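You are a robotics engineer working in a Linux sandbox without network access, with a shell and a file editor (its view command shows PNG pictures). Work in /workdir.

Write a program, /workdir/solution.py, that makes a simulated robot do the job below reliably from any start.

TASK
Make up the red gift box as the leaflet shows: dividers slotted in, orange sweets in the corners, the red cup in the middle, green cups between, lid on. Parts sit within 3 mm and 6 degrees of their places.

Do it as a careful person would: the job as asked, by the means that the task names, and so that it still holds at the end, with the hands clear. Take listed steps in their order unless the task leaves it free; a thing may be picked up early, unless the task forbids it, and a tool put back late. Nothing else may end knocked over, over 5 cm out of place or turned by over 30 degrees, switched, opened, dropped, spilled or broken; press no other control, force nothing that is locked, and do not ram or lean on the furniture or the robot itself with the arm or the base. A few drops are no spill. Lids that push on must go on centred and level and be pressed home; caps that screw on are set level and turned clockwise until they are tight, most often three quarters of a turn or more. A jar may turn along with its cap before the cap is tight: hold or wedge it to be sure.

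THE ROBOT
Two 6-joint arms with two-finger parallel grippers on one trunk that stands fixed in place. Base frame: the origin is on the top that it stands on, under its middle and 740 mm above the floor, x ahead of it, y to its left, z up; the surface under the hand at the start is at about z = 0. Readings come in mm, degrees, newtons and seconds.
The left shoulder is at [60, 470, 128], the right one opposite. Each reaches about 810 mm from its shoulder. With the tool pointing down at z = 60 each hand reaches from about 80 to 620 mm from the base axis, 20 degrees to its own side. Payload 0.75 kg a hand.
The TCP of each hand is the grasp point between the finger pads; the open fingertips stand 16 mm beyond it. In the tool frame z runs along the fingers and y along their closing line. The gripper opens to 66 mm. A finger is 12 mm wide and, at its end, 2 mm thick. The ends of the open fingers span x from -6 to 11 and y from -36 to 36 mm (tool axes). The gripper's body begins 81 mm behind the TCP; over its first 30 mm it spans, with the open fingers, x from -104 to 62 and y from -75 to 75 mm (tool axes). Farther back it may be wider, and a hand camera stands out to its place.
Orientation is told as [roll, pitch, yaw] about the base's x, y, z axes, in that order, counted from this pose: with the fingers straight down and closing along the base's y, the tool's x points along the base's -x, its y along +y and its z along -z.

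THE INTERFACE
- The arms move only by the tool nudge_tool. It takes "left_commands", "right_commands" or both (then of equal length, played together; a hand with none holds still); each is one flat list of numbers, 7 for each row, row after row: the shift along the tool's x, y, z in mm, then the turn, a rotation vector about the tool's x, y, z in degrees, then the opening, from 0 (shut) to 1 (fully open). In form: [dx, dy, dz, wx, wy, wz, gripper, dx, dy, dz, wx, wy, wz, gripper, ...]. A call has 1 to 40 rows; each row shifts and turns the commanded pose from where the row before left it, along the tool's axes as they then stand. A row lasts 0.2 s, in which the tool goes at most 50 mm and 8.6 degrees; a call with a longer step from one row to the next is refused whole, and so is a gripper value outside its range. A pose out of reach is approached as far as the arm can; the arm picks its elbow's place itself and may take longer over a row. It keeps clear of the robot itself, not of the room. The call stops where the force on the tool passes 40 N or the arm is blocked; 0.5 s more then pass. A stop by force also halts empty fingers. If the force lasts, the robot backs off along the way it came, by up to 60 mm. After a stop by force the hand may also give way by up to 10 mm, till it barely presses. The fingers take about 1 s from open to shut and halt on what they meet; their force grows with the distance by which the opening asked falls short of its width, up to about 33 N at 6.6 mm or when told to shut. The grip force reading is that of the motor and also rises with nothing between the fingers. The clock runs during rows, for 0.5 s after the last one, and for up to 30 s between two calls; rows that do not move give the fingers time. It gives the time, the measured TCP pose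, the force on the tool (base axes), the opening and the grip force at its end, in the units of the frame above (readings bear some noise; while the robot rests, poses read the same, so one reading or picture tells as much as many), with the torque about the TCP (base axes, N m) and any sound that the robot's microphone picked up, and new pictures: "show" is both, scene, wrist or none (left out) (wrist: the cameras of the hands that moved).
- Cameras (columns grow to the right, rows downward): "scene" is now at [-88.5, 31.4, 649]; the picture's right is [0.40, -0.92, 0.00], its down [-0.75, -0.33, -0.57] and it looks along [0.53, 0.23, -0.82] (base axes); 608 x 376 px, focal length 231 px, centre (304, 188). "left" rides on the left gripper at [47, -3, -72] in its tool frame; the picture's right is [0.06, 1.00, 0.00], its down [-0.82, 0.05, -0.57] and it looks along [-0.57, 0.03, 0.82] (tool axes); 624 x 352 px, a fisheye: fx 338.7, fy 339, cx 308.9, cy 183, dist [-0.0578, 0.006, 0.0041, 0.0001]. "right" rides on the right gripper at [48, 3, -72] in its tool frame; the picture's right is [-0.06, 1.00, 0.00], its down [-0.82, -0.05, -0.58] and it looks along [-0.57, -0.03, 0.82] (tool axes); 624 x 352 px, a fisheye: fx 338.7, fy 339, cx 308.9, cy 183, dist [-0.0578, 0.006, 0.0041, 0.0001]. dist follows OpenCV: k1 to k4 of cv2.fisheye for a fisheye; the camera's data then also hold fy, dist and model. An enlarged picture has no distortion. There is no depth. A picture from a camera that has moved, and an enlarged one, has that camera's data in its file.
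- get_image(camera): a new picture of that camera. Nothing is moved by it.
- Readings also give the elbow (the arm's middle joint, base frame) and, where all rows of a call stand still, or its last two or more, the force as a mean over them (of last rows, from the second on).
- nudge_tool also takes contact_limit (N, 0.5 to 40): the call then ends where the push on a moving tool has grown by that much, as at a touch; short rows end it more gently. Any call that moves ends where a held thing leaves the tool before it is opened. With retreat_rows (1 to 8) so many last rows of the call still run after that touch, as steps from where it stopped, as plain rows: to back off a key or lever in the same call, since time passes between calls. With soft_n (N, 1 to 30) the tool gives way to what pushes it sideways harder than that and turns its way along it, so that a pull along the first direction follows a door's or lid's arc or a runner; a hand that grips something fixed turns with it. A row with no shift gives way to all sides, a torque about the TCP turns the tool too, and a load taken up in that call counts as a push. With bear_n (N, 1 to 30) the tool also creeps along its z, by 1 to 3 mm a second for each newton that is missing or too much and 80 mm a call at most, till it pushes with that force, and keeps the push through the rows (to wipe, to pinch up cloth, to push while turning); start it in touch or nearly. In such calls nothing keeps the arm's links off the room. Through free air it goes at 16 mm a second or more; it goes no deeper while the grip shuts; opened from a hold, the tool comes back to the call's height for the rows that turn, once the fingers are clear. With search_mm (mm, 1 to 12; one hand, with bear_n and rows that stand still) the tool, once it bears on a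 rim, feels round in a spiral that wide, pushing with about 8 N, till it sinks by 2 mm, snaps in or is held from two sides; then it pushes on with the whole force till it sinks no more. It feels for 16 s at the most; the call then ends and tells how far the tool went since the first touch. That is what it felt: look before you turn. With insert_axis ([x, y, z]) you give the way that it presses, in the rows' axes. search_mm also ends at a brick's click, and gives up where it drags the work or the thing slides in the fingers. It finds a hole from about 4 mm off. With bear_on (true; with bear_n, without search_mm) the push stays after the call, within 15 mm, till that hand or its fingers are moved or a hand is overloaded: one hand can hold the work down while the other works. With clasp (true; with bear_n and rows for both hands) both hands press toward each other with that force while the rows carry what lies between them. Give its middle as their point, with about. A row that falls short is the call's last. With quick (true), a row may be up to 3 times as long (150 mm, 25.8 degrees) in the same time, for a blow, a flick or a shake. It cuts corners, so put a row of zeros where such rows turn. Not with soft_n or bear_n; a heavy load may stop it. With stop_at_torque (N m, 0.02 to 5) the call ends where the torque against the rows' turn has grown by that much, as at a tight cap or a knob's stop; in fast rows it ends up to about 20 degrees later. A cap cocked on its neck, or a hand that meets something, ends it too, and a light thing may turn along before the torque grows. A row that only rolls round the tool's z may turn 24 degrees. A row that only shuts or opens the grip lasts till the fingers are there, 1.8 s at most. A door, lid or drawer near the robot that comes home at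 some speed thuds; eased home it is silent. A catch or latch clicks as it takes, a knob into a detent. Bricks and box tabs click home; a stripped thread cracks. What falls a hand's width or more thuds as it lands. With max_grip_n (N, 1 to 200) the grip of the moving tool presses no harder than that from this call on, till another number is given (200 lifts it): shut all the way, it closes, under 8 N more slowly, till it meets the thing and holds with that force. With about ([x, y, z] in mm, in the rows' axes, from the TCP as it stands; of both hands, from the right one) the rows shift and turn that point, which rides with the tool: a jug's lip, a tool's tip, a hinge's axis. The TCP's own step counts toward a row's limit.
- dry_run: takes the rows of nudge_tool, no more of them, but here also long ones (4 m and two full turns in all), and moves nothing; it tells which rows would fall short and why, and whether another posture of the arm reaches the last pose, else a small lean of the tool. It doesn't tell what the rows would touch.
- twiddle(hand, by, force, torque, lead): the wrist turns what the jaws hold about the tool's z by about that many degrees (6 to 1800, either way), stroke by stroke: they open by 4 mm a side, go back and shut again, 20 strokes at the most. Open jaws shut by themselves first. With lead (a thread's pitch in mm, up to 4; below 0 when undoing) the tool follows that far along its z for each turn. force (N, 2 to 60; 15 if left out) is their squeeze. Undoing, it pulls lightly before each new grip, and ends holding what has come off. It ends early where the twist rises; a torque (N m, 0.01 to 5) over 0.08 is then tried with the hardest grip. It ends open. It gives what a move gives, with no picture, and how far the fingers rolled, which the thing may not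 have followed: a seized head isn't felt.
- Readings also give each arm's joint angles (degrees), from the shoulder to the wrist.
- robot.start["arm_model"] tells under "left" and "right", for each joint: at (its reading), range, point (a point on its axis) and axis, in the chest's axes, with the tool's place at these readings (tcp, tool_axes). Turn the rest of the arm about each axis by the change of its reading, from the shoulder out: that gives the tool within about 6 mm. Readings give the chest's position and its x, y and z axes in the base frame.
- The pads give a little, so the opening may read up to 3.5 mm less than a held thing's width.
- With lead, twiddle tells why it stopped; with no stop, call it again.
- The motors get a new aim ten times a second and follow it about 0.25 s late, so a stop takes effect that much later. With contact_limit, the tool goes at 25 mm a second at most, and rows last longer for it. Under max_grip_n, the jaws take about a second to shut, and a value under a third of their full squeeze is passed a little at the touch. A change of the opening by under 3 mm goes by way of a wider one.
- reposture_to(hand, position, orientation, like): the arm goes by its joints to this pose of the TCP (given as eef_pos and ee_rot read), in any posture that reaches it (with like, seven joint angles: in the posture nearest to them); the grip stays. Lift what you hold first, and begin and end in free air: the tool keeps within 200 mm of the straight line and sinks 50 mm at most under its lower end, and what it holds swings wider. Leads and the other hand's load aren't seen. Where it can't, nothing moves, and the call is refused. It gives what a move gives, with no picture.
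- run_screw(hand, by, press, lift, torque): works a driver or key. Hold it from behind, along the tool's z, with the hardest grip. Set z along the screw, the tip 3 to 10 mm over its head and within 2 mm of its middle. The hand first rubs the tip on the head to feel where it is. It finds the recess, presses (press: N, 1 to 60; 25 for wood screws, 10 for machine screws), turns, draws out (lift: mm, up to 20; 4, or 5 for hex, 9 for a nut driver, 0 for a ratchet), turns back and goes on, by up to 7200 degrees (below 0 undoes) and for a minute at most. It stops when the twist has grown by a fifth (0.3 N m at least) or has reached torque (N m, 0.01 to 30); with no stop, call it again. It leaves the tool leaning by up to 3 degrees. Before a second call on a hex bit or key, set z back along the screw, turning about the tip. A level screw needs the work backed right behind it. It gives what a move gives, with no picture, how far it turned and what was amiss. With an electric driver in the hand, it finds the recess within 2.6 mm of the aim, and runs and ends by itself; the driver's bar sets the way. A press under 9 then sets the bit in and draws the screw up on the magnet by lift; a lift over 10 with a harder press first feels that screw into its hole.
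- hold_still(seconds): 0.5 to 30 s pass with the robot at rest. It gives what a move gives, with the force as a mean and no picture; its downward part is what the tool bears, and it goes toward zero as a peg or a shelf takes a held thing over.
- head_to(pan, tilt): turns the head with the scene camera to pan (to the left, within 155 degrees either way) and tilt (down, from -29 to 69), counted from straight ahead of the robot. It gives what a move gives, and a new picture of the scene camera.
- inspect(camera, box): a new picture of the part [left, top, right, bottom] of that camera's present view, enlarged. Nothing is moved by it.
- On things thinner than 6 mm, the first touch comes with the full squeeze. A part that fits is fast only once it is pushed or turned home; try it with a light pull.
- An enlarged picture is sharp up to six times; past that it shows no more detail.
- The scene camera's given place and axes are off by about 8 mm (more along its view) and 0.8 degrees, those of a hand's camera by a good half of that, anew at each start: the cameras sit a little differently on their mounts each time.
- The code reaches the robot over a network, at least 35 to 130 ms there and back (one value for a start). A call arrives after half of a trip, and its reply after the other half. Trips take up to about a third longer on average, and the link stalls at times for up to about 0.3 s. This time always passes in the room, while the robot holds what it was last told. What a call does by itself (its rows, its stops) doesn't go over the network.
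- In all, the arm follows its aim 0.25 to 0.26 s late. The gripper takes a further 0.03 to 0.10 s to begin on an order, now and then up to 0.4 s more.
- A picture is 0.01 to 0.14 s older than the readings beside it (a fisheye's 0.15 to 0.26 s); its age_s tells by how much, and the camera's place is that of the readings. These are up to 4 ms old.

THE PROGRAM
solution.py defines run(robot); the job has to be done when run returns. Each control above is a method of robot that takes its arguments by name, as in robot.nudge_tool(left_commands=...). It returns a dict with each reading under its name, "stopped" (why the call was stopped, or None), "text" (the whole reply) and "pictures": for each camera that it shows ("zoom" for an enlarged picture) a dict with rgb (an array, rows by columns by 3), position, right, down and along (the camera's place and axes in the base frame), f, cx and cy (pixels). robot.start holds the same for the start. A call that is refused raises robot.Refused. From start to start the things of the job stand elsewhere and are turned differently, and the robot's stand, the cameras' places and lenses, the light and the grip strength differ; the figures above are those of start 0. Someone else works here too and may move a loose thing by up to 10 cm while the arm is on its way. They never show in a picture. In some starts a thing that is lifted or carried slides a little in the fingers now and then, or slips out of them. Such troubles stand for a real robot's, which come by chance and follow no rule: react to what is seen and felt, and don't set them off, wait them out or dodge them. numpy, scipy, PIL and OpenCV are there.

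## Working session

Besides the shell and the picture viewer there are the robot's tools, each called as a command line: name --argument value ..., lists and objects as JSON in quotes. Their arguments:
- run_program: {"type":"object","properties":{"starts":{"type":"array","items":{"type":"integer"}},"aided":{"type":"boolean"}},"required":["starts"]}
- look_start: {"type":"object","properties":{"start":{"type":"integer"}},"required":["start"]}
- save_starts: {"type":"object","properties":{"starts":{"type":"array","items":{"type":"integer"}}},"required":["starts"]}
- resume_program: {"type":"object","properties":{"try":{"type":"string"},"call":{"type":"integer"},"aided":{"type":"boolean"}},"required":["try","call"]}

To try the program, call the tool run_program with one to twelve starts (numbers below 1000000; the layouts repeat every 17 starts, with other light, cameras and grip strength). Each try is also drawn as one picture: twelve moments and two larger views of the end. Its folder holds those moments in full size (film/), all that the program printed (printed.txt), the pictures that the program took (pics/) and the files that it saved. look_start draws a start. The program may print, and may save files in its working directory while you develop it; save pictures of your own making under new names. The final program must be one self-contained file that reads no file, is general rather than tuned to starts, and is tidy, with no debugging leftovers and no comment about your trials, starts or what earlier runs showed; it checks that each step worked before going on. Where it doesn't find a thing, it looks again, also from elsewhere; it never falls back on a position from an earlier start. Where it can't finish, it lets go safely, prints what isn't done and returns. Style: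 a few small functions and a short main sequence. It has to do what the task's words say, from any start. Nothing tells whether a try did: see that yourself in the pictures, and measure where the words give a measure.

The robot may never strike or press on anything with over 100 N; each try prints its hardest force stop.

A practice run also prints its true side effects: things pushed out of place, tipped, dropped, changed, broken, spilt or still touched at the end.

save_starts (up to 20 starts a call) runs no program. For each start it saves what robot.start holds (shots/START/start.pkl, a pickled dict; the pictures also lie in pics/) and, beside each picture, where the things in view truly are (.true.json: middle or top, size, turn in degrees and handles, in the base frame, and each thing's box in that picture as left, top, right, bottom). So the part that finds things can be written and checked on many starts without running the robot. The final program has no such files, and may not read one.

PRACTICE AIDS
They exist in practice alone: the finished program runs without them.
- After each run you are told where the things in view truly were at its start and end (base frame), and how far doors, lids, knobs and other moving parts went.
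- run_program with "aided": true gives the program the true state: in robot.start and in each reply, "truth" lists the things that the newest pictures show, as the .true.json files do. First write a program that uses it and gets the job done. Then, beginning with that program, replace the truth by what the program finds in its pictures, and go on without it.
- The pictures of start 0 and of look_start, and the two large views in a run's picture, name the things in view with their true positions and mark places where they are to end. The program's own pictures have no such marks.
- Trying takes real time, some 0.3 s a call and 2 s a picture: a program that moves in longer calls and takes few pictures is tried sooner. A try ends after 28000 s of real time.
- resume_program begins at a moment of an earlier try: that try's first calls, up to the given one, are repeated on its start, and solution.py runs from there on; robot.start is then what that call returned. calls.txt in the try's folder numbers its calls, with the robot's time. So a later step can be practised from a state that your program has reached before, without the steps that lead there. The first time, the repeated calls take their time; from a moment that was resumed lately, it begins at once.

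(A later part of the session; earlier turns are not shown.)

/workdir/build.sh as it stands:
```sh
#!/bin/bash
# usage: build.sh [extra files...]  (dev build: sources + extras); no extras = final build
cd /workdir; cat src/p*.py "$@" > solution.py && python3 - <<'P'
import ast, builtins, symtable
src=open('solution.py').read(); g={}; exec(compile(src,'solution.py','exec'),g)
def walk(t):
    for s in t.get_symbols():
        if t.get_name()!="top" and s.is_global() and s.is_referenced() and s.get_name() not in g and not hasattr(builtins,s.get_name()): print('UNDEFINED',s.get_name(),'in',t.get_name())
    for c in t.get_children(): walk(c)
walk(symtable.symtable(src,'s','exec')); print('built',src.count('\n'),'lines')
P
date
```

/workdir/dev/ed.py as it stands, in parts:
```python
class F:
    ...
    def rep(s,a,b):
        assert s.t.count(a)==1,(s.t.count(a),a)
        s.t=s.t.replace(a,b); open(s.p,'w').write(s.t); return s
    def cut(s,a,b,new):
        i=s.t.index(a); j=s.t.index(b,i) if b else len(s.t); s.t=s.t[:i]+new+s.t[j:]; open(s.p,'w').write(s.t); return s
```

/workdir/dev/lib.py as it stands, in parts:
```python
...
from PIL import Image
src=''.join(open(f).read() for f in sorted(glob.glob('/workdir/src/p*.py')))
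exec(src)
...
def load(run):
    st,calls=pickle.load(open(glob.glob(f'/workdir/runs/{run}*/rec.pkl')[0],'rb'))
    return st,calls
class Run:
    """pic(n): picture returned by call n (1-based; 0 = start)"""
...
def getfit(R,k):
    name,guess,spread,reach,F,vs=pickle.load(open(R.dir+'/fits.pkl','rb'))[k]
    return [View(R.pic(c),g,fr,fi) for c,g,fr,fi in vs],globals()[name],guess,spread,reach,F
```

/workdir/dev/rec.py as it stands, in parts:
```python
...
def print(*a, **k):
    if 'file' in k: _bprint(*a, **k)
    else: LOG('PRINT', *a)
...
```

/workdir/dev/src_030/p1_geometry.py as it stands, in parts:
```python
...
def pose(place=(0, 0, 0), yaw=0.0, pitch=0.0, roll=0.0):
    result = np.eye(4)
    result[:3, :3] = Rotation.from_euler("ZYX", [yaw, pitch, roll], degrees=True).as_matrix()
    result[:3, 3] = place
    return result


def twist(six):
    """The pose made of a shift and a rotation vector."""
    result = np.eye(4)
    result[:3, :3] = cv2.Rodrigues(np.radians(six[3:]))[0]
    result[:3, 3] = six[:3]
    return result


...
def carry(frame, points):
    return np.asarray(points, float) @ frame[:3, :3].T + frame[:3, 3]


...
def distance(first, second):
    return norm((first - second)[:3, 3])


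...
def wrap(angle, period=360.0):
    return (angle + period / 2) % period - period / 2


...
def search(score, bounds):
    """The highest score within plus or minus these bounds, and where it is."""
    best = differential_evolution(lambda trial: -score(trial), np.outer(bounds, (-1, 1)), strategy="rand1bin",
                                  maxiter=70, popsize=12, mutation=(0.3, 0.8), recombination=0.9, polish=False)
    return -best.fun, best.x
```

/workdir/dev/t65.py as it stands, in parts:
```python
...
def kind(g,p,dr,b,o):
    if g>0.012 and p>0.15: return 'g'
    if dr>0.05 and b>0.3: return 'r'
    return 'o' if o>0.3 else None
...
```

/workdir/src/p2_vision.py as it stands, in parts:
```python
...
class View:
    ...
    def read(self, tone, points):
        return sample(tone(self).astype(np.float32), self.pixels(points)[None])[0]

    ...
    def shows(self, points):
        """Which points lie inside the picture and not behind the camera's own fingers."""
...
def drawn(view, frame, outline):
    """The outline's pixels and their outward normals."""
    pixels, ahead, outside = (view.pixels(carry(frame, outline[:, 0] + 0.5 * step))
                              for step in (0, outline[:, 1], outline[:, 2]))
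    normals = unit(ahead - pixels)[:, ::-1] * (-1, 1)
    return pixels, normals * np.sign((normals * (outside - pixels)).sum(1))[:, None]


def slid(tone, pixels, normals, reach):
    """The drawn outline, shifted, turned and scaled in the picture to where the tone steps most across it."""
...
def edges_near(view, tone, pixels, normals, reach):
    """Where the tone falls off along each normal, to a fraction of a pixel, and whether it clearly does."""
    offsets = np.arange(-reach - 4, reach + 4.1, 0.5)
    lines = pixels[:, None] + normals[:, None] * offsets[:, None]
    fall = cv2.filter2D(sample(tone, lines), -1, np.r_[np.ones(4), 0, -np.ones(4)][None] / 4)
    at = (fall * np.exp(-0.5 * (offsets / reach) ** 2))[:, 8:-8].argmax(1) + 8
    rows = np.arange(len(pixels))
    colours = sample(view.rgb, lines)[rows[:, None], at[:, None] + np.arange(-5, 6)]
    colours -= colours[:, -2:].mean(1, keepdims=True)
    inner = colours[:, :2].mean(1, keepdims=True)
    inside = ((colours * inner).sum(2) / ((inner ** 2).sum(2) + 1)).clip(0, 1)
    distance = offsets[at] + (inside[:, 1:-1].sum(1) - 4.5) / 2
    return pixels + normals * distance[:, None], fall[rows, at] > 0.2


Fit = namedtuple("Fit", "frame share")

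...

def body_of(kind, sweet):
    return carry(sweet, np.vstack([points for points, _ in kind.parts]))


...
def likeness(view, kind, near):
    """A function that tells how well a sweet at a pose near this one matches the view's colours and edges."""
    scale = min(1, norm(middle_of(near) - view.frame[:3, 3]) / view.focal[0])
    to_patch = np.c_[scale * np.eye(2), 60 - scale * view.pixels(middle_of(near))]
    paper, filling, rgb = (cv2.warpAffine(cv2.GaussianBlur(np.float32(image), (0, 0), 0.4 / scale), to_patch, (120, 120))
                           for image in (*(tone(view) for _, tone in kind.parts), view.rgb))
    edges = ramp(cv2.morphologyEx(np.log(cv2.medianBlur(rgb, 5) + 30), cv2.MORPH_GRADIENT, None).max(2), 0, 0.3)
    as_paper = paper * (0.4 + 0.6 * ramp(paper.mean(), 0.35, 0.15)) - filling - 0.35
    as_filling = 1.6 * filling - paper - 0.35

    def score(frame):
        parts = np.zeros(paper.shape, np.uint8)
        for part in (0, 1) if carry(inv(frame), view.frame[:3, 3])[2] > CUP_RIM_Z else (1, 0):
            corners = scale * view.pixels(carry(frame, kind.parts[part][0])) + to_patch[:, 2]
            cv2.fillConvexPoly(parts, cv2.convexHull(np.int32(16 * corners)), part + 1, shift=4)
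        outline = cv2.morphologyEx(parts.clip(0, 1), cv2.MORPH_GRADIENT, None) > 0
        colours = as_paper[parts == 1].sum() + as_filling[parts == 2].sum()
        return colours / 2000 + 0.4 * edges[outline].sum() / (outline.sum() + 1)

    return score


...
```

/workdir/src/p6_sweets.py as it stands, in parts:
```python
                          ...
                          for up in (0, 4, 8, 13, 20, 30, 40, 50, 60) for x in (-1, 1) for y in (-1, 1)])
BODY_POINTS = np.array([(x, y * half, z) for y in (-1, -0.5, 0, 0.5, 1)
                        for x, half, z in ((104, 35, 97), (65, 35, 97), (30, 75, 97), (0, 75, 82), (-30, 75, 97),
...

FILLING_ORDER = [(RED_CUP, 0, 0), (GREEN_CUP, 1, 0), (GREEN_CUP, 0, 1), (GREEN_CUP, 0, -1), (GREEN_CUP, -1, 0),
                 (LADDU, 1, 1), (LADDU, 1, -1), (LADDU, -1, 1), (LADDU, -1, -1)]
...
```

View /workdir/dev/a.png

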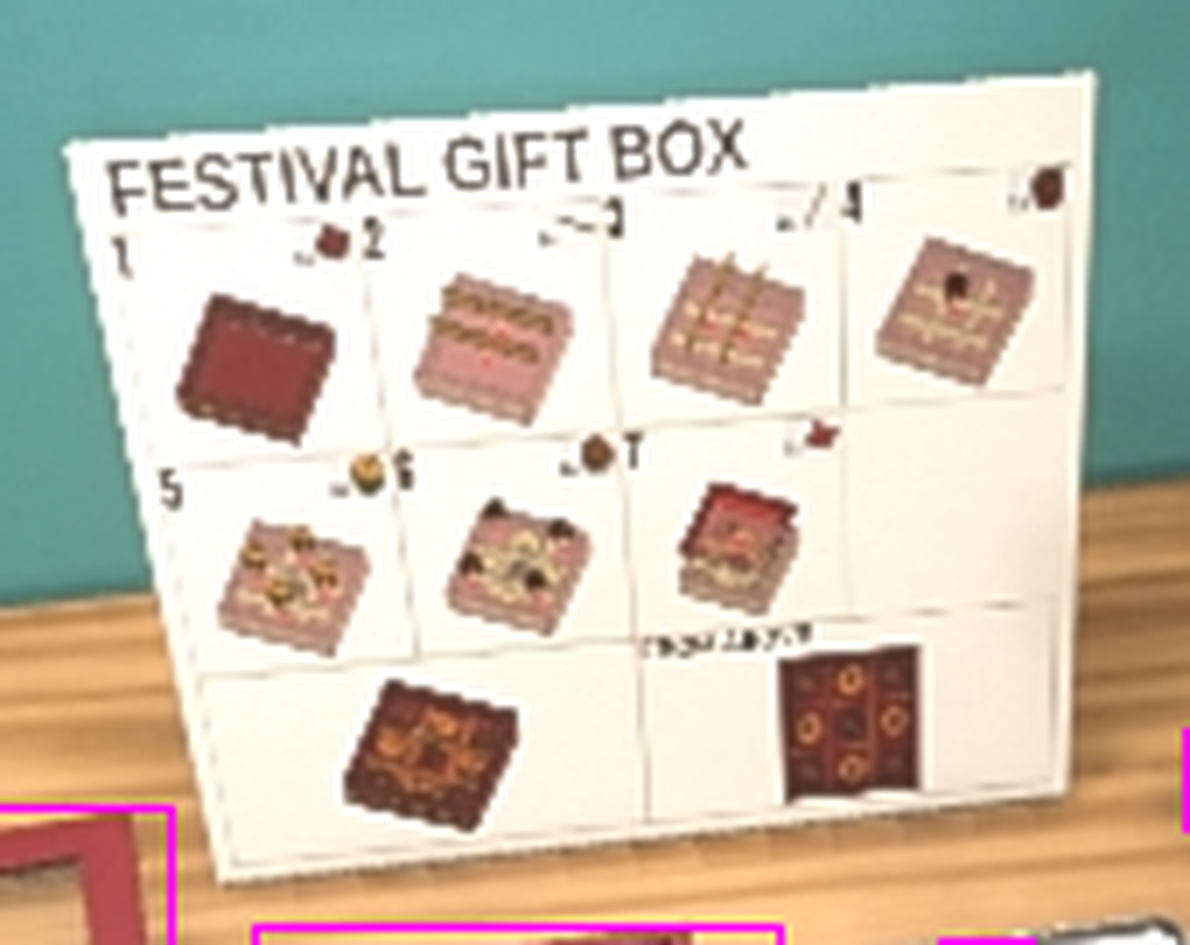

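```bash
cd /workdir && cp -r src dev/src_032 && cat dev/ed.py && python - <<'E'
import glob,re,ast
for f in sorted(glob.glob('src/p*.py')):
    s=open(f).read()
    print(f, repr(s[:12]), repr(s[-8:]))
    for i,l in enumerate(s.split('\n')):
        if len(l)>120: print('  LONG',i+1,len(l))
src=''.join(open(f).read() for f in sorted(glob.glob('src/p*.py')))
t=ast.parse(src)
names=[]
for n in ast.walk(t):
    if isinstance(n,(ast.FunctionDef,ast.ClassDef)): names.append(n.name)
for n in t.body:
    if isinstance(n,ast.Assign):
        for x in ast.walk(n.targets[0]):
            if isinstance(x,ast.Name): names.append(x.id)
for n in names:
    if len(re.findall(r'\b%s\b'%n,src))<2: print('unused',n)
for n in ast.walk(t):
    if isinstance(n,ast.FunctionDef):
        used={x.id for x in ast.walk(n) if isinstance(x,ast.Name) and isinstance(x.ctx,ast.Load)}
        st={x.id for x in ast.walk(n) if isinstance(x,ast.Name) and isinstance(x.ctx,ast.Store)}|{a.arg for a in n.args.args}
        u=st-used-{'_','self','eye'}
        if u: print('unused local',n.name,u)
        if n.end_lineno-n.lineno>20: print('long fn',n.name,n.end_lineno-n.lineno)
E
```

```text
class F:
    def __init__(s,name): import glob; s.p=glob.glob(f'/workdir/src/{name}*')[0] if '/' not in name else name; s.t=open(s.p).read()
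    def rep(s,a,b):
        assert s.t.count(a)==1,(s.t.count(a),a)
        s.t=s.t.replace(a,b); open(s.p,'w').write(s.t); return s
    def cut(s,a,b,new):
        i=s.t.index(a); j=s.t.index(b,i) if b else len(s.t); s.t=s.t[:i]+new+s.t[j:]; open(s.p,'w').write(s.t); return s
src/p1_geometry.py '"""Make up t' 'best.x\n\n'
src/p2_vision.py '\n# ---------' 'crest)\n\n'
  LONG 375 121
src/p3_arm.py '\n# ---------' 'ors).x\n\n'
src/p4_bench.py '\n# ---------' 't was")\n'
src/p5_dividers.py '\n\n# --------' 'eated")\n'
src/p6_sweets.py '\n\n# --------' ' cell")\n'
  LONG 13 121
src/p7_lid.py '\n\n# --------' 'eated")\n'
src/p8_main.py '\n# ---------' 'to_do))\n'
unused run
long fn fit 33
```

```bash
cd /workdir && cat dev/lib.py && python - <<'E'
exec(open('dev/ed.py').read())
p=F('p2')
p.cut('Fit = namedtuple("Fit", "frame share")','def body_of(','''Match = namedtuple("Match", "view points pixels normals sought")
Fit = namedtuple("Fit", "frame share")


def matches_in(views, tones, shape, frame, band, reach):
    """For each view that shows the shape, the outline's points that have a clear edge near them, and where it is."""
    for view, tone in zip(views, tones):
        outline = shape.outline(carry(inv(frame), view.frame[:3, 3]))
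        outline = outline[view.shows(carry(frame, outline[:, 0]))]
        if len(outline) > 8:
            pixels, normals = drawn(view, frame, outline)
            if reach:
                pixels = slid(tone, pixels, normals, reach)
            found, clear = edges_near(view, tone, pixels, normals, band)
            yield Match(view, outline[clear, 0], found[clear], normals[clear], len(outline))


def gaps(matches, frame):
    """How many pixels lie between the outline at this pose and the edges that it was matched to."""
    return np.concatenate([((view.pixels(carry(frame, points)) - pixels) * normals).sum(1)
                           for view, points, pixels, normals, _ in matches])


def fit(views, shape, guess, spread, reach=0):
    """The pose at which the shape's outline meets the views' edges, and the share of it that does.

    spread tells how far the guess may be off along and about its own axes, reach how many pixels to search.
    """
    def moved(trial):
        return guess @ twist(trial * spread)

    tones, change = [shape.tone(view).astype(np.float32) for view in views], np.zeros(6)
    for band in (7, 5, 3, 2):
        matches = list(matches_in(views, tones, shape, moved(change), band, reach if band == 7 else 0))
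        if not matches:
            return Fit(guess, 0.0)
        for width in np.array([reach + 8 if band == 7 else 1, 2, 1, 1, 1]) * band / 3:
            miss = gaps(matches, moved(change))
            slopes = np.column_stack([(gaps(matches, moved(change + 1e-3 * step)) - miss) / 1e-3 for step in np.eye(6)])
            weighted = slopes.T * 0.4 / (1 + (miss / width) ** 2)
            change = change - np.linalg.solve(weighted @ slopes + np.eye(6), weighted @ miss + change)
    hits = (abs(gaps(matches, moved(change))) < 1.3).sum()
    return Fit(moved(change), hits / sum(match.sought for match in matches))


''')
p.rep('''    paper, filling, rgb = (cv2.warpAffine(cv2.GaussianBlur(np.float32(image), (0, 0), 0.4 / scale), to_patch, (120, 120))
                           for image in (*(tone(view) for _, tone in kind.parts), view.rgb))
''','''    images = [np.float32(tone(view)) for _, tone in kind.parts] + [view.rgb]
    paper, filling, rgb = (cv2.warpAffine(cv2.GaussianBlur(image, (0, 0), 0.4 / scale), to_patch, (120, 120))
                           for image in images)
''')
p.rep('''    distance = offsets[at] + (inside[:, 1:-1].sum(1) - 4.5) / 2
    return pixels + normals * distance[:, None], fall[rows, at] > 0.2''','''    outward = offsets[at] + (inside[:, 1:-1].sum(1) - 4.5) / 2
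    return pixels + normals * outward[:, None], fall[rows, at] > 0.2''')
F('p6').cut('BODY_POINTS =','FILLING_ORDER =','''BODY_EDGES = [(104, 35, 97), (65, 35, 97), (30, 75, 97), (0, 75, 82), (-30, 75, 97), (-62, 15, 82),
              (104, 35, 115), (104, 35, 135), (104, 35, 160), (0, 40, 240)]
BODY_POINTS = np.array([(x, y * half_width, z) for y in (-1, -0.5, 0, 0.5, 1) for x, half_width, z in BODY_EDGES])

''')
s=open('src/p8_main.py').read(); open('src/p8_main.py','w').write('\n'+s)
E
./build.sh; cat dev/show.py
```

```text
import sys,pickle,json,glob,os
import numpy as np
from PIL import Image
src=''.join(open(f).read() for f in sorted(glob.glob('/workdir/src/p*.py')))
exec(src)
np.set_printoptions(suppress=True, precision=1, linewidth=200)
def load(run):
    st,calls=pickle.load(open(glob.glob(f'/workdir/runs/{run}*/rec.pkl')[0],'rb'))
    return st,calls
class Run:
    """pic(n): picture returned by call n (1-based; 0 = start)"""
    def __init__(s,run):
        s.dir=glob.glob(f'/workdir/runs/{run}')[0]; s.start,s.calls=pickle.load(open(s.dir+'/rec.pkl','rb'))
        for c in s.start['pictures']:
            f=f'{s.dir}/pics/000_{c}.png'
            if os.path.exists(f): s.start['pictures'][c]['rgb']=np.array(Image.open(f))[...,:3]
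    def pic(s,n,cam=None):
        ps=s.calls[n-1][2]['pictures']; cam=cam or list(ps)[0]
        ns=[i+1 for i,c in enumerate(s.calls) if isinstance(c[2],dict) and cam in c[2]['pictures']]
        fs=sorted((f for f in glob.glob(f'{s.dir}/pics/*_{cam}.png') if '/000_' not in f),key=lambda f:int(os.path.basename(f).split('_')[0]))
        return dict(ps[cam],rgb=np.array(Image.open(fs[ns.index(n)+len(fs)-len(ns)]))[...,:3])
    def shots(s,camera): return [i+1 for i,c in enumerate(s.calls) if c[1].get('camera')==camera]
def save(im,name='a'): Image.fromarray(np.clip(im,0,255).astype(np.uint8)).save(f'/workdir/dev/{name}.png')
def tile(ims,cols=2):
    ims=[np.dstack([i*255]*3) if i.ndim==2 else i for i in ims]
    h=max(i.shape[0] for i in ims); w=max(i.shape[1] for i in ims); rows=(len(ims)+cols-1)//cols
    o=np.zeros((rows*h,cols*w,3))
    for k,i in enumerate(ims): o[k//cols*h:k//cols*h+i.shape[0],k%cols*w:k%cols*w+i.shape[1]]=i[...,:3]
    return o
def draw(v,items,im=None):
    im=v.rgb.copy() if im is None else im
    for shape,F in items:
        o=shape.outline(carry(inv(F),v.frame[:3,3])); P=carry(F,o[:,0])
        for u in v.pixels(P)[v.shows(P)]: cv2.circle(im,tuple(int(x) for x in np.round(u*16)),10,(0,255,255),-1,cv2.LINE_AA,4)
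    return im
def getfit(R,k):
    name,guess,spread,reach,F,vs=pickle.load(open(R.dir+'/fits.pkl','rb'))[k]
    return [View(R.pic(c),g,fr,fi) for c,g,fr,fi in vs],globals()[name],guess,spread,reach,F
built 1472 lines
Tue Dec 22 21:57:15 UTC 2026
# show.py RUN cols scale fitnumbers... (or cN for the picture of call N)
exec(open('/workdir/dev/lib.py').read())
R=Run(sys.argv[1]); ims=[]
for k in sys.argv[4:]:
    if k[0]=='c': ims.append(R.pic(int(k[1:]))['rgb']); continue
    vs,sh,g,sp,re,F=getfit(R,int(k)); ims+=[draw(v,[(sh,F)]) for v in vs]
sc=float(sys.argv[3]); save(cv2.resize(tile(ims,int(sys.argv[2])),None,fx=sc,fy=sc,interpolation=cv2.INTER_AREA))
```

```bash
cd /workdir && ls -d runs/032* && cat > dev/t80.py <<'E'
exec(open('/workdir/dev/lib.py').read())
r=sorted(glob.glob('runs/032*'))[0]; R=Run(os.path.basename(r))
L=pickle.load(open(R.dir+'/fits.pkl','rb')); w=0; n=0
for k in range(0,len(L),4):
    if len(L[k][2])!=6: continue
    vs,sh,g,sp,re,F=getfit(R,k)
    f=fit(vs,sh,g,sp,re); d=abs(f.frame-F).max(); n+=1
    if d>1e-3: print(k,L[k][0],d)
print('checked',n)
# final errors
E=[]
for run in sorted(glob.glob('runs/03[12]*')+glob.glob('runs/026*')):
    R=Run(os.path.basename(run)); Ts=[c[2].get('truth') or [] for c in R.calls if isinstance(c[2],dict) and c[1].get('camera')=='scene']
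    Ts=[T for T in Ts if any(t['name']=='red gift box' for t in T)]; T=Ts[-1]
    g=lambda n:[t for t in T if t['name']==n]; b=g('red gift box'); B=pose((*b[0]['centre'][:2],0),wrap(b[0]['yaw'],90))
    for n,z,places in (('cup of fried coils',22,[(0,0)]),('cup of fried rings',22,[(59,0),(0,59),(0,-59),(-59,0)]),('orange laddu',25,[(59,59),(59,-59),(-59,59),(-59,-59)])):
        E+=[(n[-3:],min([norm((carry(inv(B),t['centre'])-(*p,z))[:2]) for t in g(n)],default=99)) for p in places]
print(b[0])
for n in ('ils','ngs','ddu'):
    e=np.array([x for m,x in E if m==n and x<6]); print(n,len(e),np.percentile(e,[50,90,99,100]))
E
python dev/t80.py
```

```text
runs/032_start224
runs/032_start227
runs/032_start230
runs/032_start231
runs/032_start232
runs/032_start233
runs/032_start234
runs/032_start235
runs/032_start236
runs/032_start237
runs/032_start238
runs/032_start241
checked 124
{'name': 'red gift box', 'centre': [334.0, -2.0, 26.0], 'size': [192.0, 192.0, 52.0], 'yaw': -89.0, 'tilt': 0, 'foot_top_z': [0.0, 52.0]}
ils 34 [1.  1.4 1.8 2. ]
ngs 135 [0.9 1.5 2.3 2.3]
ddu 127 [1.  2.  2.4 2.5]
```

run_program --starts '[306,307,308,309,310,311,312,313,314,315,316,317]'

```text
start 306: the program ran to its end; ended at 856 s after 638 calls; force stops 0; side effects: none; picture: runs/034_start306/film.png
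truly, at the start (base frame, mm): red gift box middle [322.0, 109.0, 26.0], turned -93.0 degrees; gold divider middle [237.0, 340.0, 22.0], turned -88.0 degrees; gold divider middle [273.0, 341.0, 22.0], turned -88.0 degrees; gold divider middle [309.0, 343.0, 22.0], turned -88.0 degrees; gold divider middle [345.0, 344.0, 22.0], turned -88.0 degrees; orange laddu middle [272.0, -95.0, 23.0], turned -43.0 degrees; orange laddu middle [189.0, -241.0, 19.0], turned 164.0 degrees; orange laddu middle [271.0, -209.0, 23.0], turned -175.0 degrees; orange laddu middle [399.0, -49.0, 23.0], turned -144.0 degrees; cup of fried rings middle [82.0, 102.0, 16.0], turned -165.0 degrees; cup of fried rings middle [344.0, -207.0, 20.0], turned -34.0 degrees; cup of fried rings middle [413.0, -121.0, 20.0], turned 33.0 degrees; cup of fried rings middle [188.0, -117.0, 16.0], turned 165.0 degrees; cup of fried coils middle [417.0, -206.0, 20.0], turned 107.0 degrees; window lid middle [490.0, 328.0, 17.0], turned -89.0 degrees; square steel tray middle [342.0, -134.0, 6.0], turned -89.0 degrees
truly, at the end (base frame, mm): red gift box middle [322.0, 109.0, 26.0], turned -93.0 degrees; gold divider middle [351.0, 107.0, 20.0], turned -93.0 degrees; gold divider middle [292.0, 110.0, 20.0], turned -93.0 degrees; gold divider middle [323.0, 138.0, 20.0], turned -3.0 degrees; gold divider middle [319.0, 80.0, 20.0], turned -4.0 degrees; orange laddu middle [382.0, 165.0, 25.0], turned 120.0 degrees; orange laddu middle [267.0, 171.0, 25.0], turned -150.0 degrees; orange laddu middle [259.0, 52.0, 25.0], turned -28.0 degrees; orange laddu middle [376.0, 46.0, 25.0], turned -114.0 degrees; cup of fried rings middle [326.0, 168.0, 22.0], turned 157.0 degrees; cup of fried rings middle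 [318.0, 50.0, 22.0], turned 67.0 degrees; cup of fried rings middle [264.0, 112.0, 22.0], turned -145.0 degrees; cup of fried rings middle [381.0, 105.0, 22.0], turned -34.0 degrees; cup of fried coils middle [322.0, 108.0, 22.0], turned 148.0 degrees; window lid middle [322.0, 109.0, 63.0], turned -93.0 degrees; red handwheel middle [380.0, 486.0, 38.0], turned -180.0 degrees

start 307: the program ran to its end; ended at 771 s after 597 calls; force stops 0; side effects: none; picture: runs/034_start307/film.png
truly, at the start (base frame, mm): red gift box middle [340.0, 14.0, 26.0], turned -88.0 degrees; gold divider middle [208.0, 241.0, 22.0], turned -89.0 degrees; gold divider middle [244.0, 242.0, 22.0], turned -89.0 degrees; gold divider middle [280.0, 243.0, 22.0], turned -89.0 degrees; gold divider middle [316.0, 244.0, 22.0], turned -89.0 degrees; orange laddu middle [184.0, -24.0, 19.0], turned 21.0 degrees; orange laddu middle [243.0, -169.0, 23.0], turned -22.0 degrees; orange laddu middle [241.0, -232.0, 23.0], turned 2.0 degrees; orange laddu middle [316.0, -152.0, 23.0], turned -129.0 degrees; cup of fried rings middle [134.0, -251.0, 16.0], turned 30.0 degrees; cup of fried rings middle [317.0, -298.0, 20.0], turned -35.0 degrees; cup of fried rings middle [517.0, -381.0, 16.0], turned 142.0 degrees; cup of fried rings middle [389.0, -225.0, 20.0], turned 59.0 degrees; cup of fried coils middle [390.0, -298.0, 20.0], turned 106.0 degrees; window lid middle [465.0, 238.0, 17.0], turned -92.0 degrees; brass barrel middle [335.0, -465.0, 57.0], turned -90.0 degrees
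truly, at the end (base frame, mm): red gift box middle [338.0, 15.0, 26.0], turned -87.0 degrees; gold divider middle [368.0, 16.0, 20.0], turned -87.0 degrees; gold divider middle [309.0, 13.0, 20.0], turned -87.0 degrees; gold divider middle [337.0, 44.0, 20.0], turned 3.0 degrees; gold divider middle [340.0, -15.0, 20.0], turned 3.0 degrees; orange laddu middle [282.0, -47.0, 25.0], turned -4.0 degrees; orange laddu middle [400.0, -42.0, 25.0], turned 84.0 degrees; orange laddu middle [394.0, 76.0, 25.0], turned 149.0 degrees; orange laddu middle [278.0, 71.0, 25.0], turned 111.0 degrees; cup of fried rings middle [399.0, 18.0, 22.0], turned -162.0 degrees; cup of fried rings middle [341.0, -45.0, 22.0], turned 28.0 degrees; cup of fried rings middle [280.0, 12.0, 22.0], turned -19.0 degrees; cup of fried rings middle [336.0, 75.0, 22.0], turned 175.0 degrees; cup of fried coils middle [339.0, 14.0, 22.0], turned 4.0 degrees; window lid middle [339.0, 14.0, 63.0], turned -87.0 degrees; brass barrel middle [335.0, -465.0, 57.0], turned -90.0 degrees
orange sweet: the orange sweet does not stand where it was seen

start 308: the program ran to its end; ended at 964 s after 682 calls; force stops 0; side effects: none; picture: runs/034_start308/film.png
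truly, at the start (base frame, mm): red gift box middle [305.0, 61.0, 26.0], turned -94.0 degrees; gold divider middle [275.0, 295.0, 22.0], turned -96.0 degrees; gold divider middle [311.0, 292.0, 22.0], turned -96.0 degrees; gold divider middle [347.0, 288.0, 22.0], turned -96.0 degrees; gold divider middle [383.0, 284.0, 22.0], turned -96.0 degrees; orange laddu middle [129.0, -140.0, 19.0], turned -68.0 degrees; orange laddu middle [159.0, -293.0, 19.0], turned 19.0 degrees; orange laddu middle [262.0, -252.0, 23.0], turned 179.0 degrees; orange laddu middle [427.0, -111.0, 23.0], turned 133.0 degrees; cup of fried rings middle [99.0, -45.0, 16.0], turned 172.0 degrees; cup of fried rings middle [466.0, -378.0, 16.0], turned -9.0 degrees; cup of fried rings middle [407.0, -274.0, 20.0], turned 168.0 degrees; cup of fried rings middle [327.0, -231.0, 20.0], turned -118.0 degrees; cup of fried coils middle [404.0, -197.0, 20.0], turned 28.0 degrees; window lid middle [539.0, 267.0, 17.0], turned -90.0 degrees; divider rack middle [329.0, 290.0, 9.0], turned -96.0 degrees
truly, at the end (base frame, mm): red gift box middle [305.0, 62.0, 26.0], turned -95.0 degrees; gold divider middle [335.0, 60.0, 20.0], turned -95.0 degrees; gold divider middle [277.0, 64.0, 20.0], turned -95.0 degrees; gold divider middle [303.0, 33.0, 20.0], turned -5.0 degrees; gold divider middle [308.0, 92.0, 20.0], turned -5.0 degrees; orange laddu middle [370.0, 117.0, 25.0], turned 117.0 degrees; orange laddu middle [251.0, 125.0, 25.0], turned -59.0 degrees; orange laddu middle [360.0, -2.0, 25.0], turned -75.0 degrees; orange laddu middle [243.0, 9.0, 25.0], turned 41.0 degrees; cup of fried rings middle [311.0, 121.0, 22.0], turned 8.0 degrees; cup of fried rings middle [246.0, 67.0,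 22.0], turned -179.0 degrees; cup of fried rings middle [302.0, 4.0, 22.0], turned -162.0 degrees; cup of fried rings middle [364.0, 59.0, 22.0], turned 28.0 degrees; cup of fried coils middle [305.0, 61.0, 22.0], turned -127.0 degrees; window lid middle [307.0, 62.0, 63.0], turned -95.0 degrees; brass barrel middle [335.0, -415.0, 57.0], turned -90.0 degrees

start 309: the program ran to its end; ended at 825 s after 632 calls; force stops 0; side effects: none; picture: runs/034_start309/film.png
truly, at the start (base frame, mm): red gift box middle [325.0, -8.0, 26.0], turned -89.0 degrees; gold divider middle [211.0, 236.0, 22.0], turned -94.0 degrees; gold divider middle [247.0, 233.0, 22.0], turned -94.0 degrees; gold divider middle [283.0, 231.0, 22.0], turned -94.0 degrees; gold divider middle [319.0, 228.0, 22.0], turned -94.0 degrees; orange laddu middle [119.0, -24.0, 19.0], turned -166.0 degrees; orange laddu middle [285.0, -201.0, 23.0], turned 38.0 degrees; orange laddu middle [122.0, -208.0, 19.0], turned 150.0 degrees; orange laddu middle [150.0, -109.0, 19.0], turned 94.0 degrees; cup of fried rings middle [79.0, -310.0, 16.0], turned 37.0 degrees; cup of fried rings middle [281.0, -283.0, 20.0], turned -30.0 degrees; cup of fried rings middle [383.0, -175.0, 20.0], turned 11.0 degrees; cup of fried rings middle [383.0, -248.0, 20.0], turned 58.0 degrees; cup of fried coils middle [467.0, -400.0, 16.0], turned 130.0 degrees; window lid middle [519.0, 205.0, 17.0], turned -91.0 degrees; divider rack middle [265.0, 232.0, 9.0], turned -94.0 degrees
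truly, at the end (base frame, mm): red gift box middle [324.0, -10.0, 26.0], turned -89.0 degrees; gold divider middle [353.0, -10.0, 20.0], turned -89.0 degrees; gold divider middle [294.0, -11.0, 20.0], turned -89.0 degrees; gold divider middle [322.0, 19.0, 20.0], turned 2.0 degrees; gold divider middle [324.0, -40.0, 20.0], turned 1.0 degrees; orange laddu middle [267.0, -71.0, 25.0], turned -160.0 degrees; orange laddu middle [380.0, 50.0, 25.0], turned -140.0 degrees; orange laddu middle [263.0, 45.0, 25.0], turned 77.0 degrees; orange laddu middle [385.0, -68.0, 25.0], turned 156.0 degrees; cup of fried rings middle [266.0, -12.0, 22.0], turned -69.0 degrees; cup of fried rings middle [321.0, 48.0, 22.0], turned -146.0 degrees; cup of fried rings middle [384.0, -8.0, 22.0], turned 149.0 degrees; cup of fried rings middle [325.0, -69.0, 22.0], turned -4.0 degrees; cup of fried coils middle [324.0, -11.0, 22.0], turned 145.0 degrees; window lid middle [325.0, -11.0, 63.0], turned -88.0 degrees; brass barrel middle [335.0, -465.0, 57.0], turned -90.0 degrees

start 310: the program ran to its end; ended at 804 s after 603 calls; force stops 0; side effects: none; picture: runs/034_start310/film.png
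truly, at the start (base frame, mm): red gift box middle [305.0, 45.0, 26.0], turned -90.0 degrees; gold divider middle [132.0, 283.0, 22.0], turned -109.0 degrees; gold divider middle [166.0, 271.0, 22.0], turned -109.0 degrees; gold divider middle [200.0, 260.0, 22.0], turned -109.0 degrees; gold divider middle [234.0, 248.0, 22.0], turned -109.0 degrees; orange laddu middle [240.0, -114.0, 23.0], turned 90.0 degrees; orange laddu middle [240.0, -187.0, 23.0], turned 137.0 degrees; orange laddu middle [453.0, -348.0, 19.0], turned -1.0 degrees; orange laddu middle [140.0, 16.0, 19.0], turned -129.0 degrees; cup of fried rings middle [383.0, -247.0, 20.0], turned -53.0 degrees; cup of fried rings middle [159.0, -278.0, 16.0], turned 48.0 degrees; cup of fried rings middle [161.0, 131.0, 16.0], turned 169.0 degrees; cup of fried rings middle [277.0, -260.0, 20.0], turned -140.0 degrees; cup of fried coils middle [70.0, -57.0, 16.0], turned -175.0 degrees; window lid middle [511.0, 288.0, 17.0], turned -91.0 degrees; square steel tray middle [313.0, -187.0, 6.0], turned -90.0 degrees
truly, at the end (base frame, mm): red gift box middle [305.0, 45.0, 26.0], turned -90.0 degrees; gold divider middle [276.0, 45.0, 20.0], turned -90.0 degrees; gold divider middle [335.0, 45.0, 20.0], turned -90.0 degrees; gold divider middle [306.0, 74.0, 20.0], turned 0.0 degrees; gold divider middle [306.0, 15.0, 20.0], turned 0.0 degrees; orange laddu middle [363.0, -14.0, 25.0], turned 156.0 degrees; orange laddu middle [364.0, 105.0, 25.0], turned -53.0 degrees; orange laddu middle [247.0, -15.0, 25.0], turned -81.0 degrees; orange laddu middle [248.0, 103.0, 25.0], turned -70.0 degrees; cup of fried rings middle [246.0, 44.0, 22.0], turned -174.0 degrees; cup of fried rings middle [366.0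, 45.0, 22.0], turned -146.0 degrees; cup of fried rings middle [306.0, 104.0, 22.0], turned 159.0 degrees; cup of fried rings middle [305.0, -16.0, 22.0], turned -97.0 degrees; cup of fried coils middle [306.0, 45.0, 22.0], turned 125.0 degrees; window lid middle [306.0, 44.0, 63.0], turned -90.0 degrees; brass barrel middle [335.0, -415.0, 57.0], turned -90.0 degrees
green cup: the green cup does not stand where it was seen
orange sweet: stopped in row 4 (right hand): the held thing left the tool; the commanded pose is now the measured one
lid: stopped in row 10 (left hand): the held thing left the tool; the commanded pose is now the measured one

start 311: the program ran to its end; ended at 796 s after 596 calls; force stops 0; side effects: none; picture: runs/034_start311/film.png
truly, at the start (base frame, mm): red gift box middle [323.0, -12.0, 26.0], turned -90.0 degrees; gold divider middle [168.0, 239.0, 22.0], turned -100.0 degrees; gold divider middle [204.0, 233.0, 22.0], turned -100.0 degrees; gold divider middle [239.0, 227.0, 22.0], turned -100.0 degrees; gold divider middle [275.0, 220.0, 22.0], turned -100.0 degrees; orange laddu middle [94.0, -67.0, 19.0], turned -121.0 degrees; orange laddu middle [240.0, -237.0, 23.0], turned 137.0 degrees; orange laddu middle [499.0, -392.0, 19.0], turned 146.0 degrees; orange laddu middle [111.0, 79.0, 19.0], turned 63.0 degrees; cup of fried rings middle [108.0, -348.0, 16.0], turned 145.0 degrees; cup of fried rings middle [63.0, -268.0, 16.0], turned -117.0 degrees; cup of fried rings middle [357.0, -170.0, 20.0], turned 161.0 degrees; cup of fried rings middle [386.0, -237.0, 20.0], turned 59.0 degrees; cup of fried coils middle [97.0, -164.0, 16.0], turned -49.0 degrees; window lid middle [471.0, 233.0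, 17.0], turned -176.0 degrees; brass barrel middle [335.0, -465.0, 57.0], turned -90.0 degrees
truly, at the end (base frame, mm): red gift box middle [321.0, -8.0, 26.0], turned -90.0 degrees; gold divider middle [351.0, -8.0, 20.0], turned -90.0 degrees; gold divider middle [292.0, -8.0, 20.0], turned -90.0 degrees; gold divider middle [322.0, 21.0, 20.0], turned 0.0 degrees; gold divider middle [322.0, -38.0, 20.0], turned 0.0 degrees; orange laddu middle [263.0, 51.0, 25.0], turned 161.0 degrees; orange laddu middle [380.0, 51.0, 25.0], turned -37.0 degrees; orange laddu middle [262.0, -69.0, 25.0], turned 71.0 degrees; orange laddu middle [380.0, -67.0, 25.0], turned -97.0 degrees; cup of fried rings middle [262.0, -8.0, 22.0], turned 52.0 degrees; cup of fried rings middle [321.0, -67.0, 22.0], turned -18.0 degrees; cup of fried rings middle [380.0, -8.0, 22.0], turned -64.0 degrees; cup of fried rings middle [321.0, 51.0, 22.0], turned -105.0 degrees; cup of fried coils middle [321.0, -9.0, 22.0], turned 57.0 degrees; window lid middle [322.0, -9.0, 63.0], turned -180.0 degrees; brass barrel middle [335.0, -465.0, 57.0], turned -90.0 degrees

start 312: the program ran to its end; ended at 785 s after 562 calls; force stops 0; side effects: none; picture: runs/034_start312/film.png
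truly, at the start (base frame, mm): red gift box middle [344.0, -2.0, 26.0], turned -87.0 degrees; gold divider middle [213.0, 224.0, 22.0], turned -85.0 degrees; gold divider middle [249.0, 228.0, 22.0], turned -85.0 degrees; gold divider middle [285.0, 231.0, 22.0], turned -85.0 degrees; gold divider middle [321.0, 234.0, 22.0], turned -85.0 degrees; orange laddu middle [92.0, -49.0, 19.0], turned -63.0 degrees; orange laddu middle [309.0, -239.0, 23.0], turned 131.0 degrees; orange laddu middle [473.0, -412.0, 19.0], turned 11.0 degrees; orange laddu middle [46.0, -256.0, 19.0], turned 163.0 degrees; cup of fried rings middle [76.0, -133.0, 16.0], turned -133.0 degrees; cup of fried rings middle [313.0, -310.0, 20.0], turned -35.0 degrees; cup of fried rings middle [278.0, -151.0, 20.0], turned -132.0 degrees; cup of fried rings middle [386.0, -237.0, 20.0], turned 59.0 degrees; cup of fried coils middle [386.0, -310.0, 20.0], turned 106.0 degrees; window lid middle [465.0, 225.0, 17.0], turned -93.0 degrees; divider rack middle [267.0, 229.0, 9.0], turned -85.0 degrees
truly, at the end (base frame, mm): red gift box middle [344.0, -2.0, 26.0], turned -87.0 degrees; gold divider middle [373.0, -1.0, 20.0], turned -87.0 degrees; gold divider middle [314.0, -3.0, 20.0], turned -87.0 degrees; gold divider middle [343.0, 27.0, 20.0], turned 3.0 degrees; gold divider middle [345.0, -32.0, 20.0], turned 3.0 degrees; orange laddu middle [405.0, -58.0, 25.0], turned 44.0 degrees; orange laddu middle [399.0, 61.0, 25.0], turned -60.0 degrees; orange laddu middle [287.0, -65.0, 25.0], turned -61.0 degrees; orange laddu middle [282.0, 55.0, 25.0], turned 106.0 degrees; cup of fried rings middle [347.0, -61.0, 22.0], turned -42.0 degrees; cup of fried rings middle [285.0, -5.0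, 22.0], turned -144.0 degrees; cup of fried rings middle [402.0, 2.0, 22.0], turned 16.0 degrees; cup of fried rings middle [341.0, 57.0, 22.0], turned 122.0 degrees; cup of fried coils middle [343.0, -2.0, 22.0], turned 5.0 degrees; window lid middle [344.0, -2.0, 63.0], turned -87.0 degrees; brass barrel middle [335.0, -465.0, 57.0], turned -90.0 degrees

start 313: the program ran to its end; ended at 763 s after 581 calls; force stops 0; side effects: none; picture: runs/034_start313/film.png
truly, at the start (base frame, mm): red gift box middle [290.0, 61.0, 26.0], turned -89.0 degrees; gold divider middle [133.0, 285.0, 22.0], turned -95.0 degrees; gold divider middle [169.0, 282.0, 22.0], turned -95.0 degrees; gold divider middle [204.0, 279.0, 22.0], turned -95.0 degrees; gold divider middle [240.0, 276.0, 22.0], turned -95.0 degrees; orange laddu middle [126.0, 18.0, 19.0], turned -27.0 degrees; orange laddu middle [51.0, -166.0, 19.0], turned 99.0 degrees; orange laddu middle [147.0, -50.0, 19.0], turned 98.0 degrees; orange laddu middle [437.0, -6.0, 19.0], turned -81.0 degrees; cup of fried rings middle [238.0, -194.0, 20.0], turned 40.0 degrees; cup of fried rings middle [359.0, -114.0, 20.0], turned -82.0 degrees; cup of fried rings middle [460.0, -321.0, 16.0], turned -83.0 degrees; cup of fried rings middle [153.0, -144.0, 16.0], turned 139.0 degrees; cup of fried coils middle [386.0, -260.0, 20.0], turned 106.0 degrees; window lid middle [471.0, 287.0, 17.0], turned -91.0 degrees; square steel tray middle [313.0, -187.0, 6.0], turned -90.0 degrees
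truly, at the end (base frame, mm): red gift box middle [290.0, 62.0, 26.0], turned -88.0 degrees; gold divider middle [320.0, 62.0, 20.0], turned -89.0 degrees; gold divider middle [261.0, 61.0, 20.0], turned -88.0 degrees; gold divider middle [290.0, 91.0, 20.0], turned 2.0 degrees; gold divider middle [291.0, 32.0, 20.0], turned 2.0 degrees; orange laddu middle [231.0, 118.0, 25.0], turned -11.0 degrees; orange laddu middle [351.0, 4.0, 25.0], turned -131.0 degrees; orange laddu middle [234.0, 2.0, 25.0], turned 149.0 degrees; orange laddu middle [347.0, 123.0, 25.0], turned -33.0 degrees; cup of fried rings middle [349.0, 63.0, 22.0], turned -168.0 degrees; cup of fried rings middle [292.0, 3.0, 22.0], turned -50.0 degrees; cup of fried rings middle [232.0, 60.0, 22.0], turned 99.0 degrees; cup of fried rings middle [289.0, 121.0, 22.0], turned -56.0 degrees; cup of fried coils middle [289.0, 61.0, 22.0], turned -43.0 degrees; window lid middle [292.0, 61.0, 63.0], turned -88.0 degrees; brass barrel middle [335.0, -415.0, 57.0], turned -90.0 degrees

start 314: the program ran to its end; ended at 956 s after 687 calls; force stops 0; side effects: none; picture: runs/034_start314/film.png
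truly, at the start (base frame, mm): red gift box middle [318.0, 67.0, 26.0], turned -90.0 degrees; gold divider middle [163.0, 261.0, 22.0], turned -73.0 degrees; gold divider middle [197.0, 272.0, 22.0], turned -73.0 degrees; gold divider middle [231.0, 282.0, 22.0], turned -73.0 degrees; gold divider middle [266.0, 293.0, 22.0], turned -73.0 degrees; orange laddu middle [150.0, 102.0, 19.0], turned -99.0 degrees; orange laddu middle [113.0, -268.0, 19.0], turned -63.0 degrees; orange laddu middle [240.0, -188.0, 23.0], turned -162.0 degrees; orange laddu middle [102.0, -1.0, 19.0], turned 118.0 degrees; cup of fried rings middle [249.0, -124.0, 20.0], turned -19.0 degrees; cup of fried rings middle [376.0, -185.0, 20.0], turned -176.0 degrees; cup of fried rings middle [461.0, -76.0, 16.0], turned -85.0 degrees; cup of fried rings middle [77.0, -191.0, 16.0], turned 119.0 degrees; cup of fried coils middle [490.0, -356.0, 16.0], turned -109.0 degrees; window lid middle [470.0, 283.0, 17.0], turned -93.0 degrees; square steel tray middle [313.0, -187.0, 6.0], turned -90.0 degrees
truly, at the end (base frame, mm): red gift box middle [318.0, 65.0, 26.0], turned -89.0 degrees; gold divider middle [346.0, 66.0, 20.0], turned -89.0 degrees; gold divider middle [288.0, 65.0, 20.0], turned -89.0 degrees; gold divider middle [317.0, 94.0, 20.0], turned 1.0 degrees; gold divider middle [318.0, 36.0, 20.0], turned 1.0 degrees; orange laddu middle [374.0, 125.0, 25.0], turned 157.0 degrees; orange laddu middle [260.0, 5.0, 25.0], turned -16.0 degrees; orange laddu middle [258.0, 123.0, 25.0], turned 110.0 degrees; orange laddu middle [377.0, 7.0, 25.0], turned -107.0 degrees; cup of fried rings middle [377.0, 67.0, 22.0], turned 147.0 degrees; cup of fried rings middle [316.0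, 125.0, 22.0], turned 95.0 degrees; cup of fried rings middle [258.0, 63.0, 22.0], turned 84.0 degrees; cup of fried rings middle [318.0, 7.0, 22.0], turned -140.0 degrees; cup of fried coils middle [316.0, 65.0, 22.0], turned -18.0 degrees; window lid middle [318.0, 65.0, 63.0], turned -89.0 degrees; brass barrel middle [335.0, -415.0, 57.0], turned -90.0 degrees
orange sweet: the orange sweet does not stand where it was seen

start 315: the program ran to its end; ended at 747 s after 571 calls; force stops 0; side effects: none; picture: runs/034_start315/film.png
truly, at the start (base frame, mm): 
truly, at the end (base frame, mm): red gift box middle [262.0, 6.0, 26.0], turned -95.0 degrees; gold divider middle [232.0, 9.0, 20.0], turned -95.0 degrees; gold divider middle [291.0, 4.0, 20.0], turned -95.0 degrees; gold divider middle [263.0, 35.0, 20.0], turned -5.0 degrees; gold divider middle [259.0, -23.0, 20.0], turned -5.0 degrees; orange laddu middle [325.0, 60.0, 25.0], turned -156.0 degrees; orange laddu middle [198.0, -48.0, 25.0], turned 4.0 degrees; orange laddu middle [207.0, 69.0, 25.0], turned 78.0 degrees; orange laddu middle [314.0, -57.0, 25.0], turned 109.0 degrees; cup of fried rings middle [267.0, 65.0, 22.0], turned 100.0 degrees; cup of fried rings middle [321.0, 1.0, 22.0], turned 92.0 degrees; cup of fried rings middle [203.0, 11.0, 22.0], turned -24.0 degrees; cup of fried rings middle [256.0, -53.0, 22.0], turned -34.0 degrees; cup of fried coils middle [262.0, 6.0, 22.0], turned -94.0 degrees; window lid middle [262.0, 7.0, 63.0], turned -95.0 degrees; brass barrel middle [335.0, -465.0, 57.0], turned -90.0 degrees
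green cup: the green cup does not stand where it was seen

start 316: the program ran to its end; ended at 974 s after 724 calls; force stops 0; side effects: none; picture: runs/034_start316/film.png
truly, at the start (base frame, mm): red gift box middle [323.0, -10.0, 26.0], turned -87.0 degrees; gold divider middle [177.0, 231.0, 22.0], turned -82.0 degrees; gold divider middle [213.0, 235.0, 22.0], turned -82.0 degrees; gold divider middle [249.0, 240.0, 22.0], turned -82.0 degrees; gold divider middle [285.0, 245.0, 22.0], turned -82.0 degrees; orange laddu middle [240.0, -164.0, 23.0], turned 90.0 degrees; orange laddu middle [133.0, -74.0, 19.0], turned 94.0 degrees; orange laddu middle [70.0, -213.0, 19.0], turned 4.0 degrees; orange laddu middle [313.0, -164.0, 23.0], turned -129.0 degrees; cup of fried rings middle [249.0, -282.0, 20.0], turned -4.0 degrees; cup of fried rings middle [145.0, -284.0, 16.0], turned -170.0 degrees; cup of fried rings middle [386.0, -164.0, 20.0], turned 12.0 degrees; cup of fried rings middle [386.0, -237.0, 20.0], turned 59.0 degrees; cup of fried coils middle [435.0, -371.0, 16.0], turned -92.0 degrees; window lid middle [465.0, 225.0, 17.0], turned -90.0 degrees; square steel tray middle [313.0, -237.0, 6.0], turned -90.0 degrees
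truly, at the end (base frame, mm): red gift box middle [320.0, -13.0, 26.0], turned -86.0 degrees; gold divider middle [349.0, -11.0, 20.0], turned -86.0 degrees; gold divider middle [290.0, -15.0, 20.0], turned -86.0 degrees; gold divider middle [318.0, 16.0, 20.0], turned 4.0 degrees; gold divider middle [321.0, -43.0, 20.0], turned 4.0 degrees; orange laddu middle [382.0, -69.0, 25.0], turned 11.0 degrees; orange laddu middle [375.0, 51.0, 25.0], turned -106.0 degrees; orange laddu middle [266.0, -76.0, 25.0], turned 49.0 degrees; orange laddu middle [257.0, 42.0, 25.0], turned 111.0 degrees; cup of fried rings middle [316.0, 46.0, 22.0], turned 165.0 degrees; cup of fried rings middle [379.0, -8.0, 22.0], turned -7.0 degrees; cup of fried rings middle [260.0, -18.0, 22.0], turned 113.0 degrees; cup of fried rings middle [323.0, -72.0, 22.0], turned 93.0 degrees; cup of fried coils middle [320.0, -13.0, 22.0], turned -71.0 degrees; window lid middle [321.0, -13.0, 63.0], turned -86.0 degrees; brass barrel middle [335.0, -465.0, 57.0], turned -90.0 degrees
orange sweet: stopped in row 12 (right hand): the held thing left the tool; the commanded pose is now the measured one
lid: stopped in row 10 (left hand): the held thing left the tool; the commanded pose is now the measured one

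start 317: the program ran to its end; ended at 784 s after 592 calls; force stops 0; side effects: none; picture: runs/034_start317/film.png
truly, at the start (base frame, mm): red gift box middle [274.0, 58.0, 26.0], turned -91.0 degrees; gold divider middle [140.0, 275.0, 22.0], turned -92.0 degrees; gold divider middle [176.0, 274.0, 22.0], turned -92.0 degrees; gold divider middle [212.0, 273.0, 22.0], turned -92.0 degrees; gold divider middle [248.0, 272.0, 22.0], turned -92.0 degrees; orange laddu middle [352.0, -190.0, 23.0], turned -77.0 degrees; orange laddu middle [52.0, 80.0, 19.0], turned -69.0 degrees; orange laddu middle [201.0, -254.0, 23.0], turned -178.0 degrees; orange laddu middle [126.0, -180.0, 19.0], turned 108.0 degrees; cup of fried rings middle [355.0, -110.0, 20.0], turned 105.0 degrees; cup of fried rings middle [277.0, -197.0, 20.0], turned -156.0 degrees; cup of fried rings middle [-7.0, -136.0, 16.0], turned 173.0 degrees; cup of fried rings middle [388.0, -357.0, 16.0], turned -134.0 degrees; cup of fried coils middle [347.0, -259.0, 20.0], turned 104.0 degrees; window lid middle [430.0, 286.0, 17.0], turned -87.0 degrees; brass barrel middle [285.0, -415.0, 57.0], turned -90.0 degrees
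truly, at the end (base frame, mm): red gift box middle [275.0, 56.0, 26.0], turned -91.0 degrees; gold divider middle [305.0, 56.0, 20.0], turned -91.0 degrees; gold divider middle [245.0, 56.0, 20.0], turned -91.0 degrees; gold divider middle [276.0, 85.0, 20.0], turned -1.0 degrees; gold divider middle [274.0, 26.0, 20.0], turned -1.0 degrees; orange laddu middle [333.0, -5.0, 25.0], turned -38.0 degrees; orange laddu middle [215.0, -1.0, 25.0], turned -41.0 degrees; orange laddu middle [335.0, 114.0, 25.0], turned -9.0 degrees; orange laddu middle [216.0, 115.0, 25.0], turned 11.0 degrees; cup of fried rings middle [277.0, 114.0, 22.0], turned -136.0 degrees; cup of fried rings middle [333.0, 56.0, 22.0], turned -32.0 degrees; cup of fried rings middle [215.0, 56.0, 22.0], turned 141.0 degrees; cup of fried rings middle [274.0, -5.0, 22.0], turned -105.0 degrees; cup of fried coils middle [275.0, 55.0, 22.0], turned -33.0 degrees; window lid middle [275.0, 56.0, 63.0], turned -91.0 degrees; brass barrel middle [285.0, -415.0, 57.0], turned -90.0 degrees
```

```bash
cd /workdir && cp solution.py dev/solution_034.py && ls runs/034_start306 runs/034_start306/film; tail -3 runs/034_start306/calls.txt | cut -c1-200; grep -l "truly" -r runs/034_start306 | head
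```

```text
runs/034_start306:
calls.txt
film
film.png
pics
printed.txt
solution.py

runs/034_start306/film:
00_0s.png
01_36s.png
02_70s.png
03_109s.png
04_152s.png
05_211s.png
06_263s.png
07_367s.png
08_511s.png
09_631s.png
10_741s.png
11_856s.png
636 852.5 s nudge_tool
637 855.2 s nudge_tool
638 856.0 s reposture_to
runs/034_start306/solution.py
```

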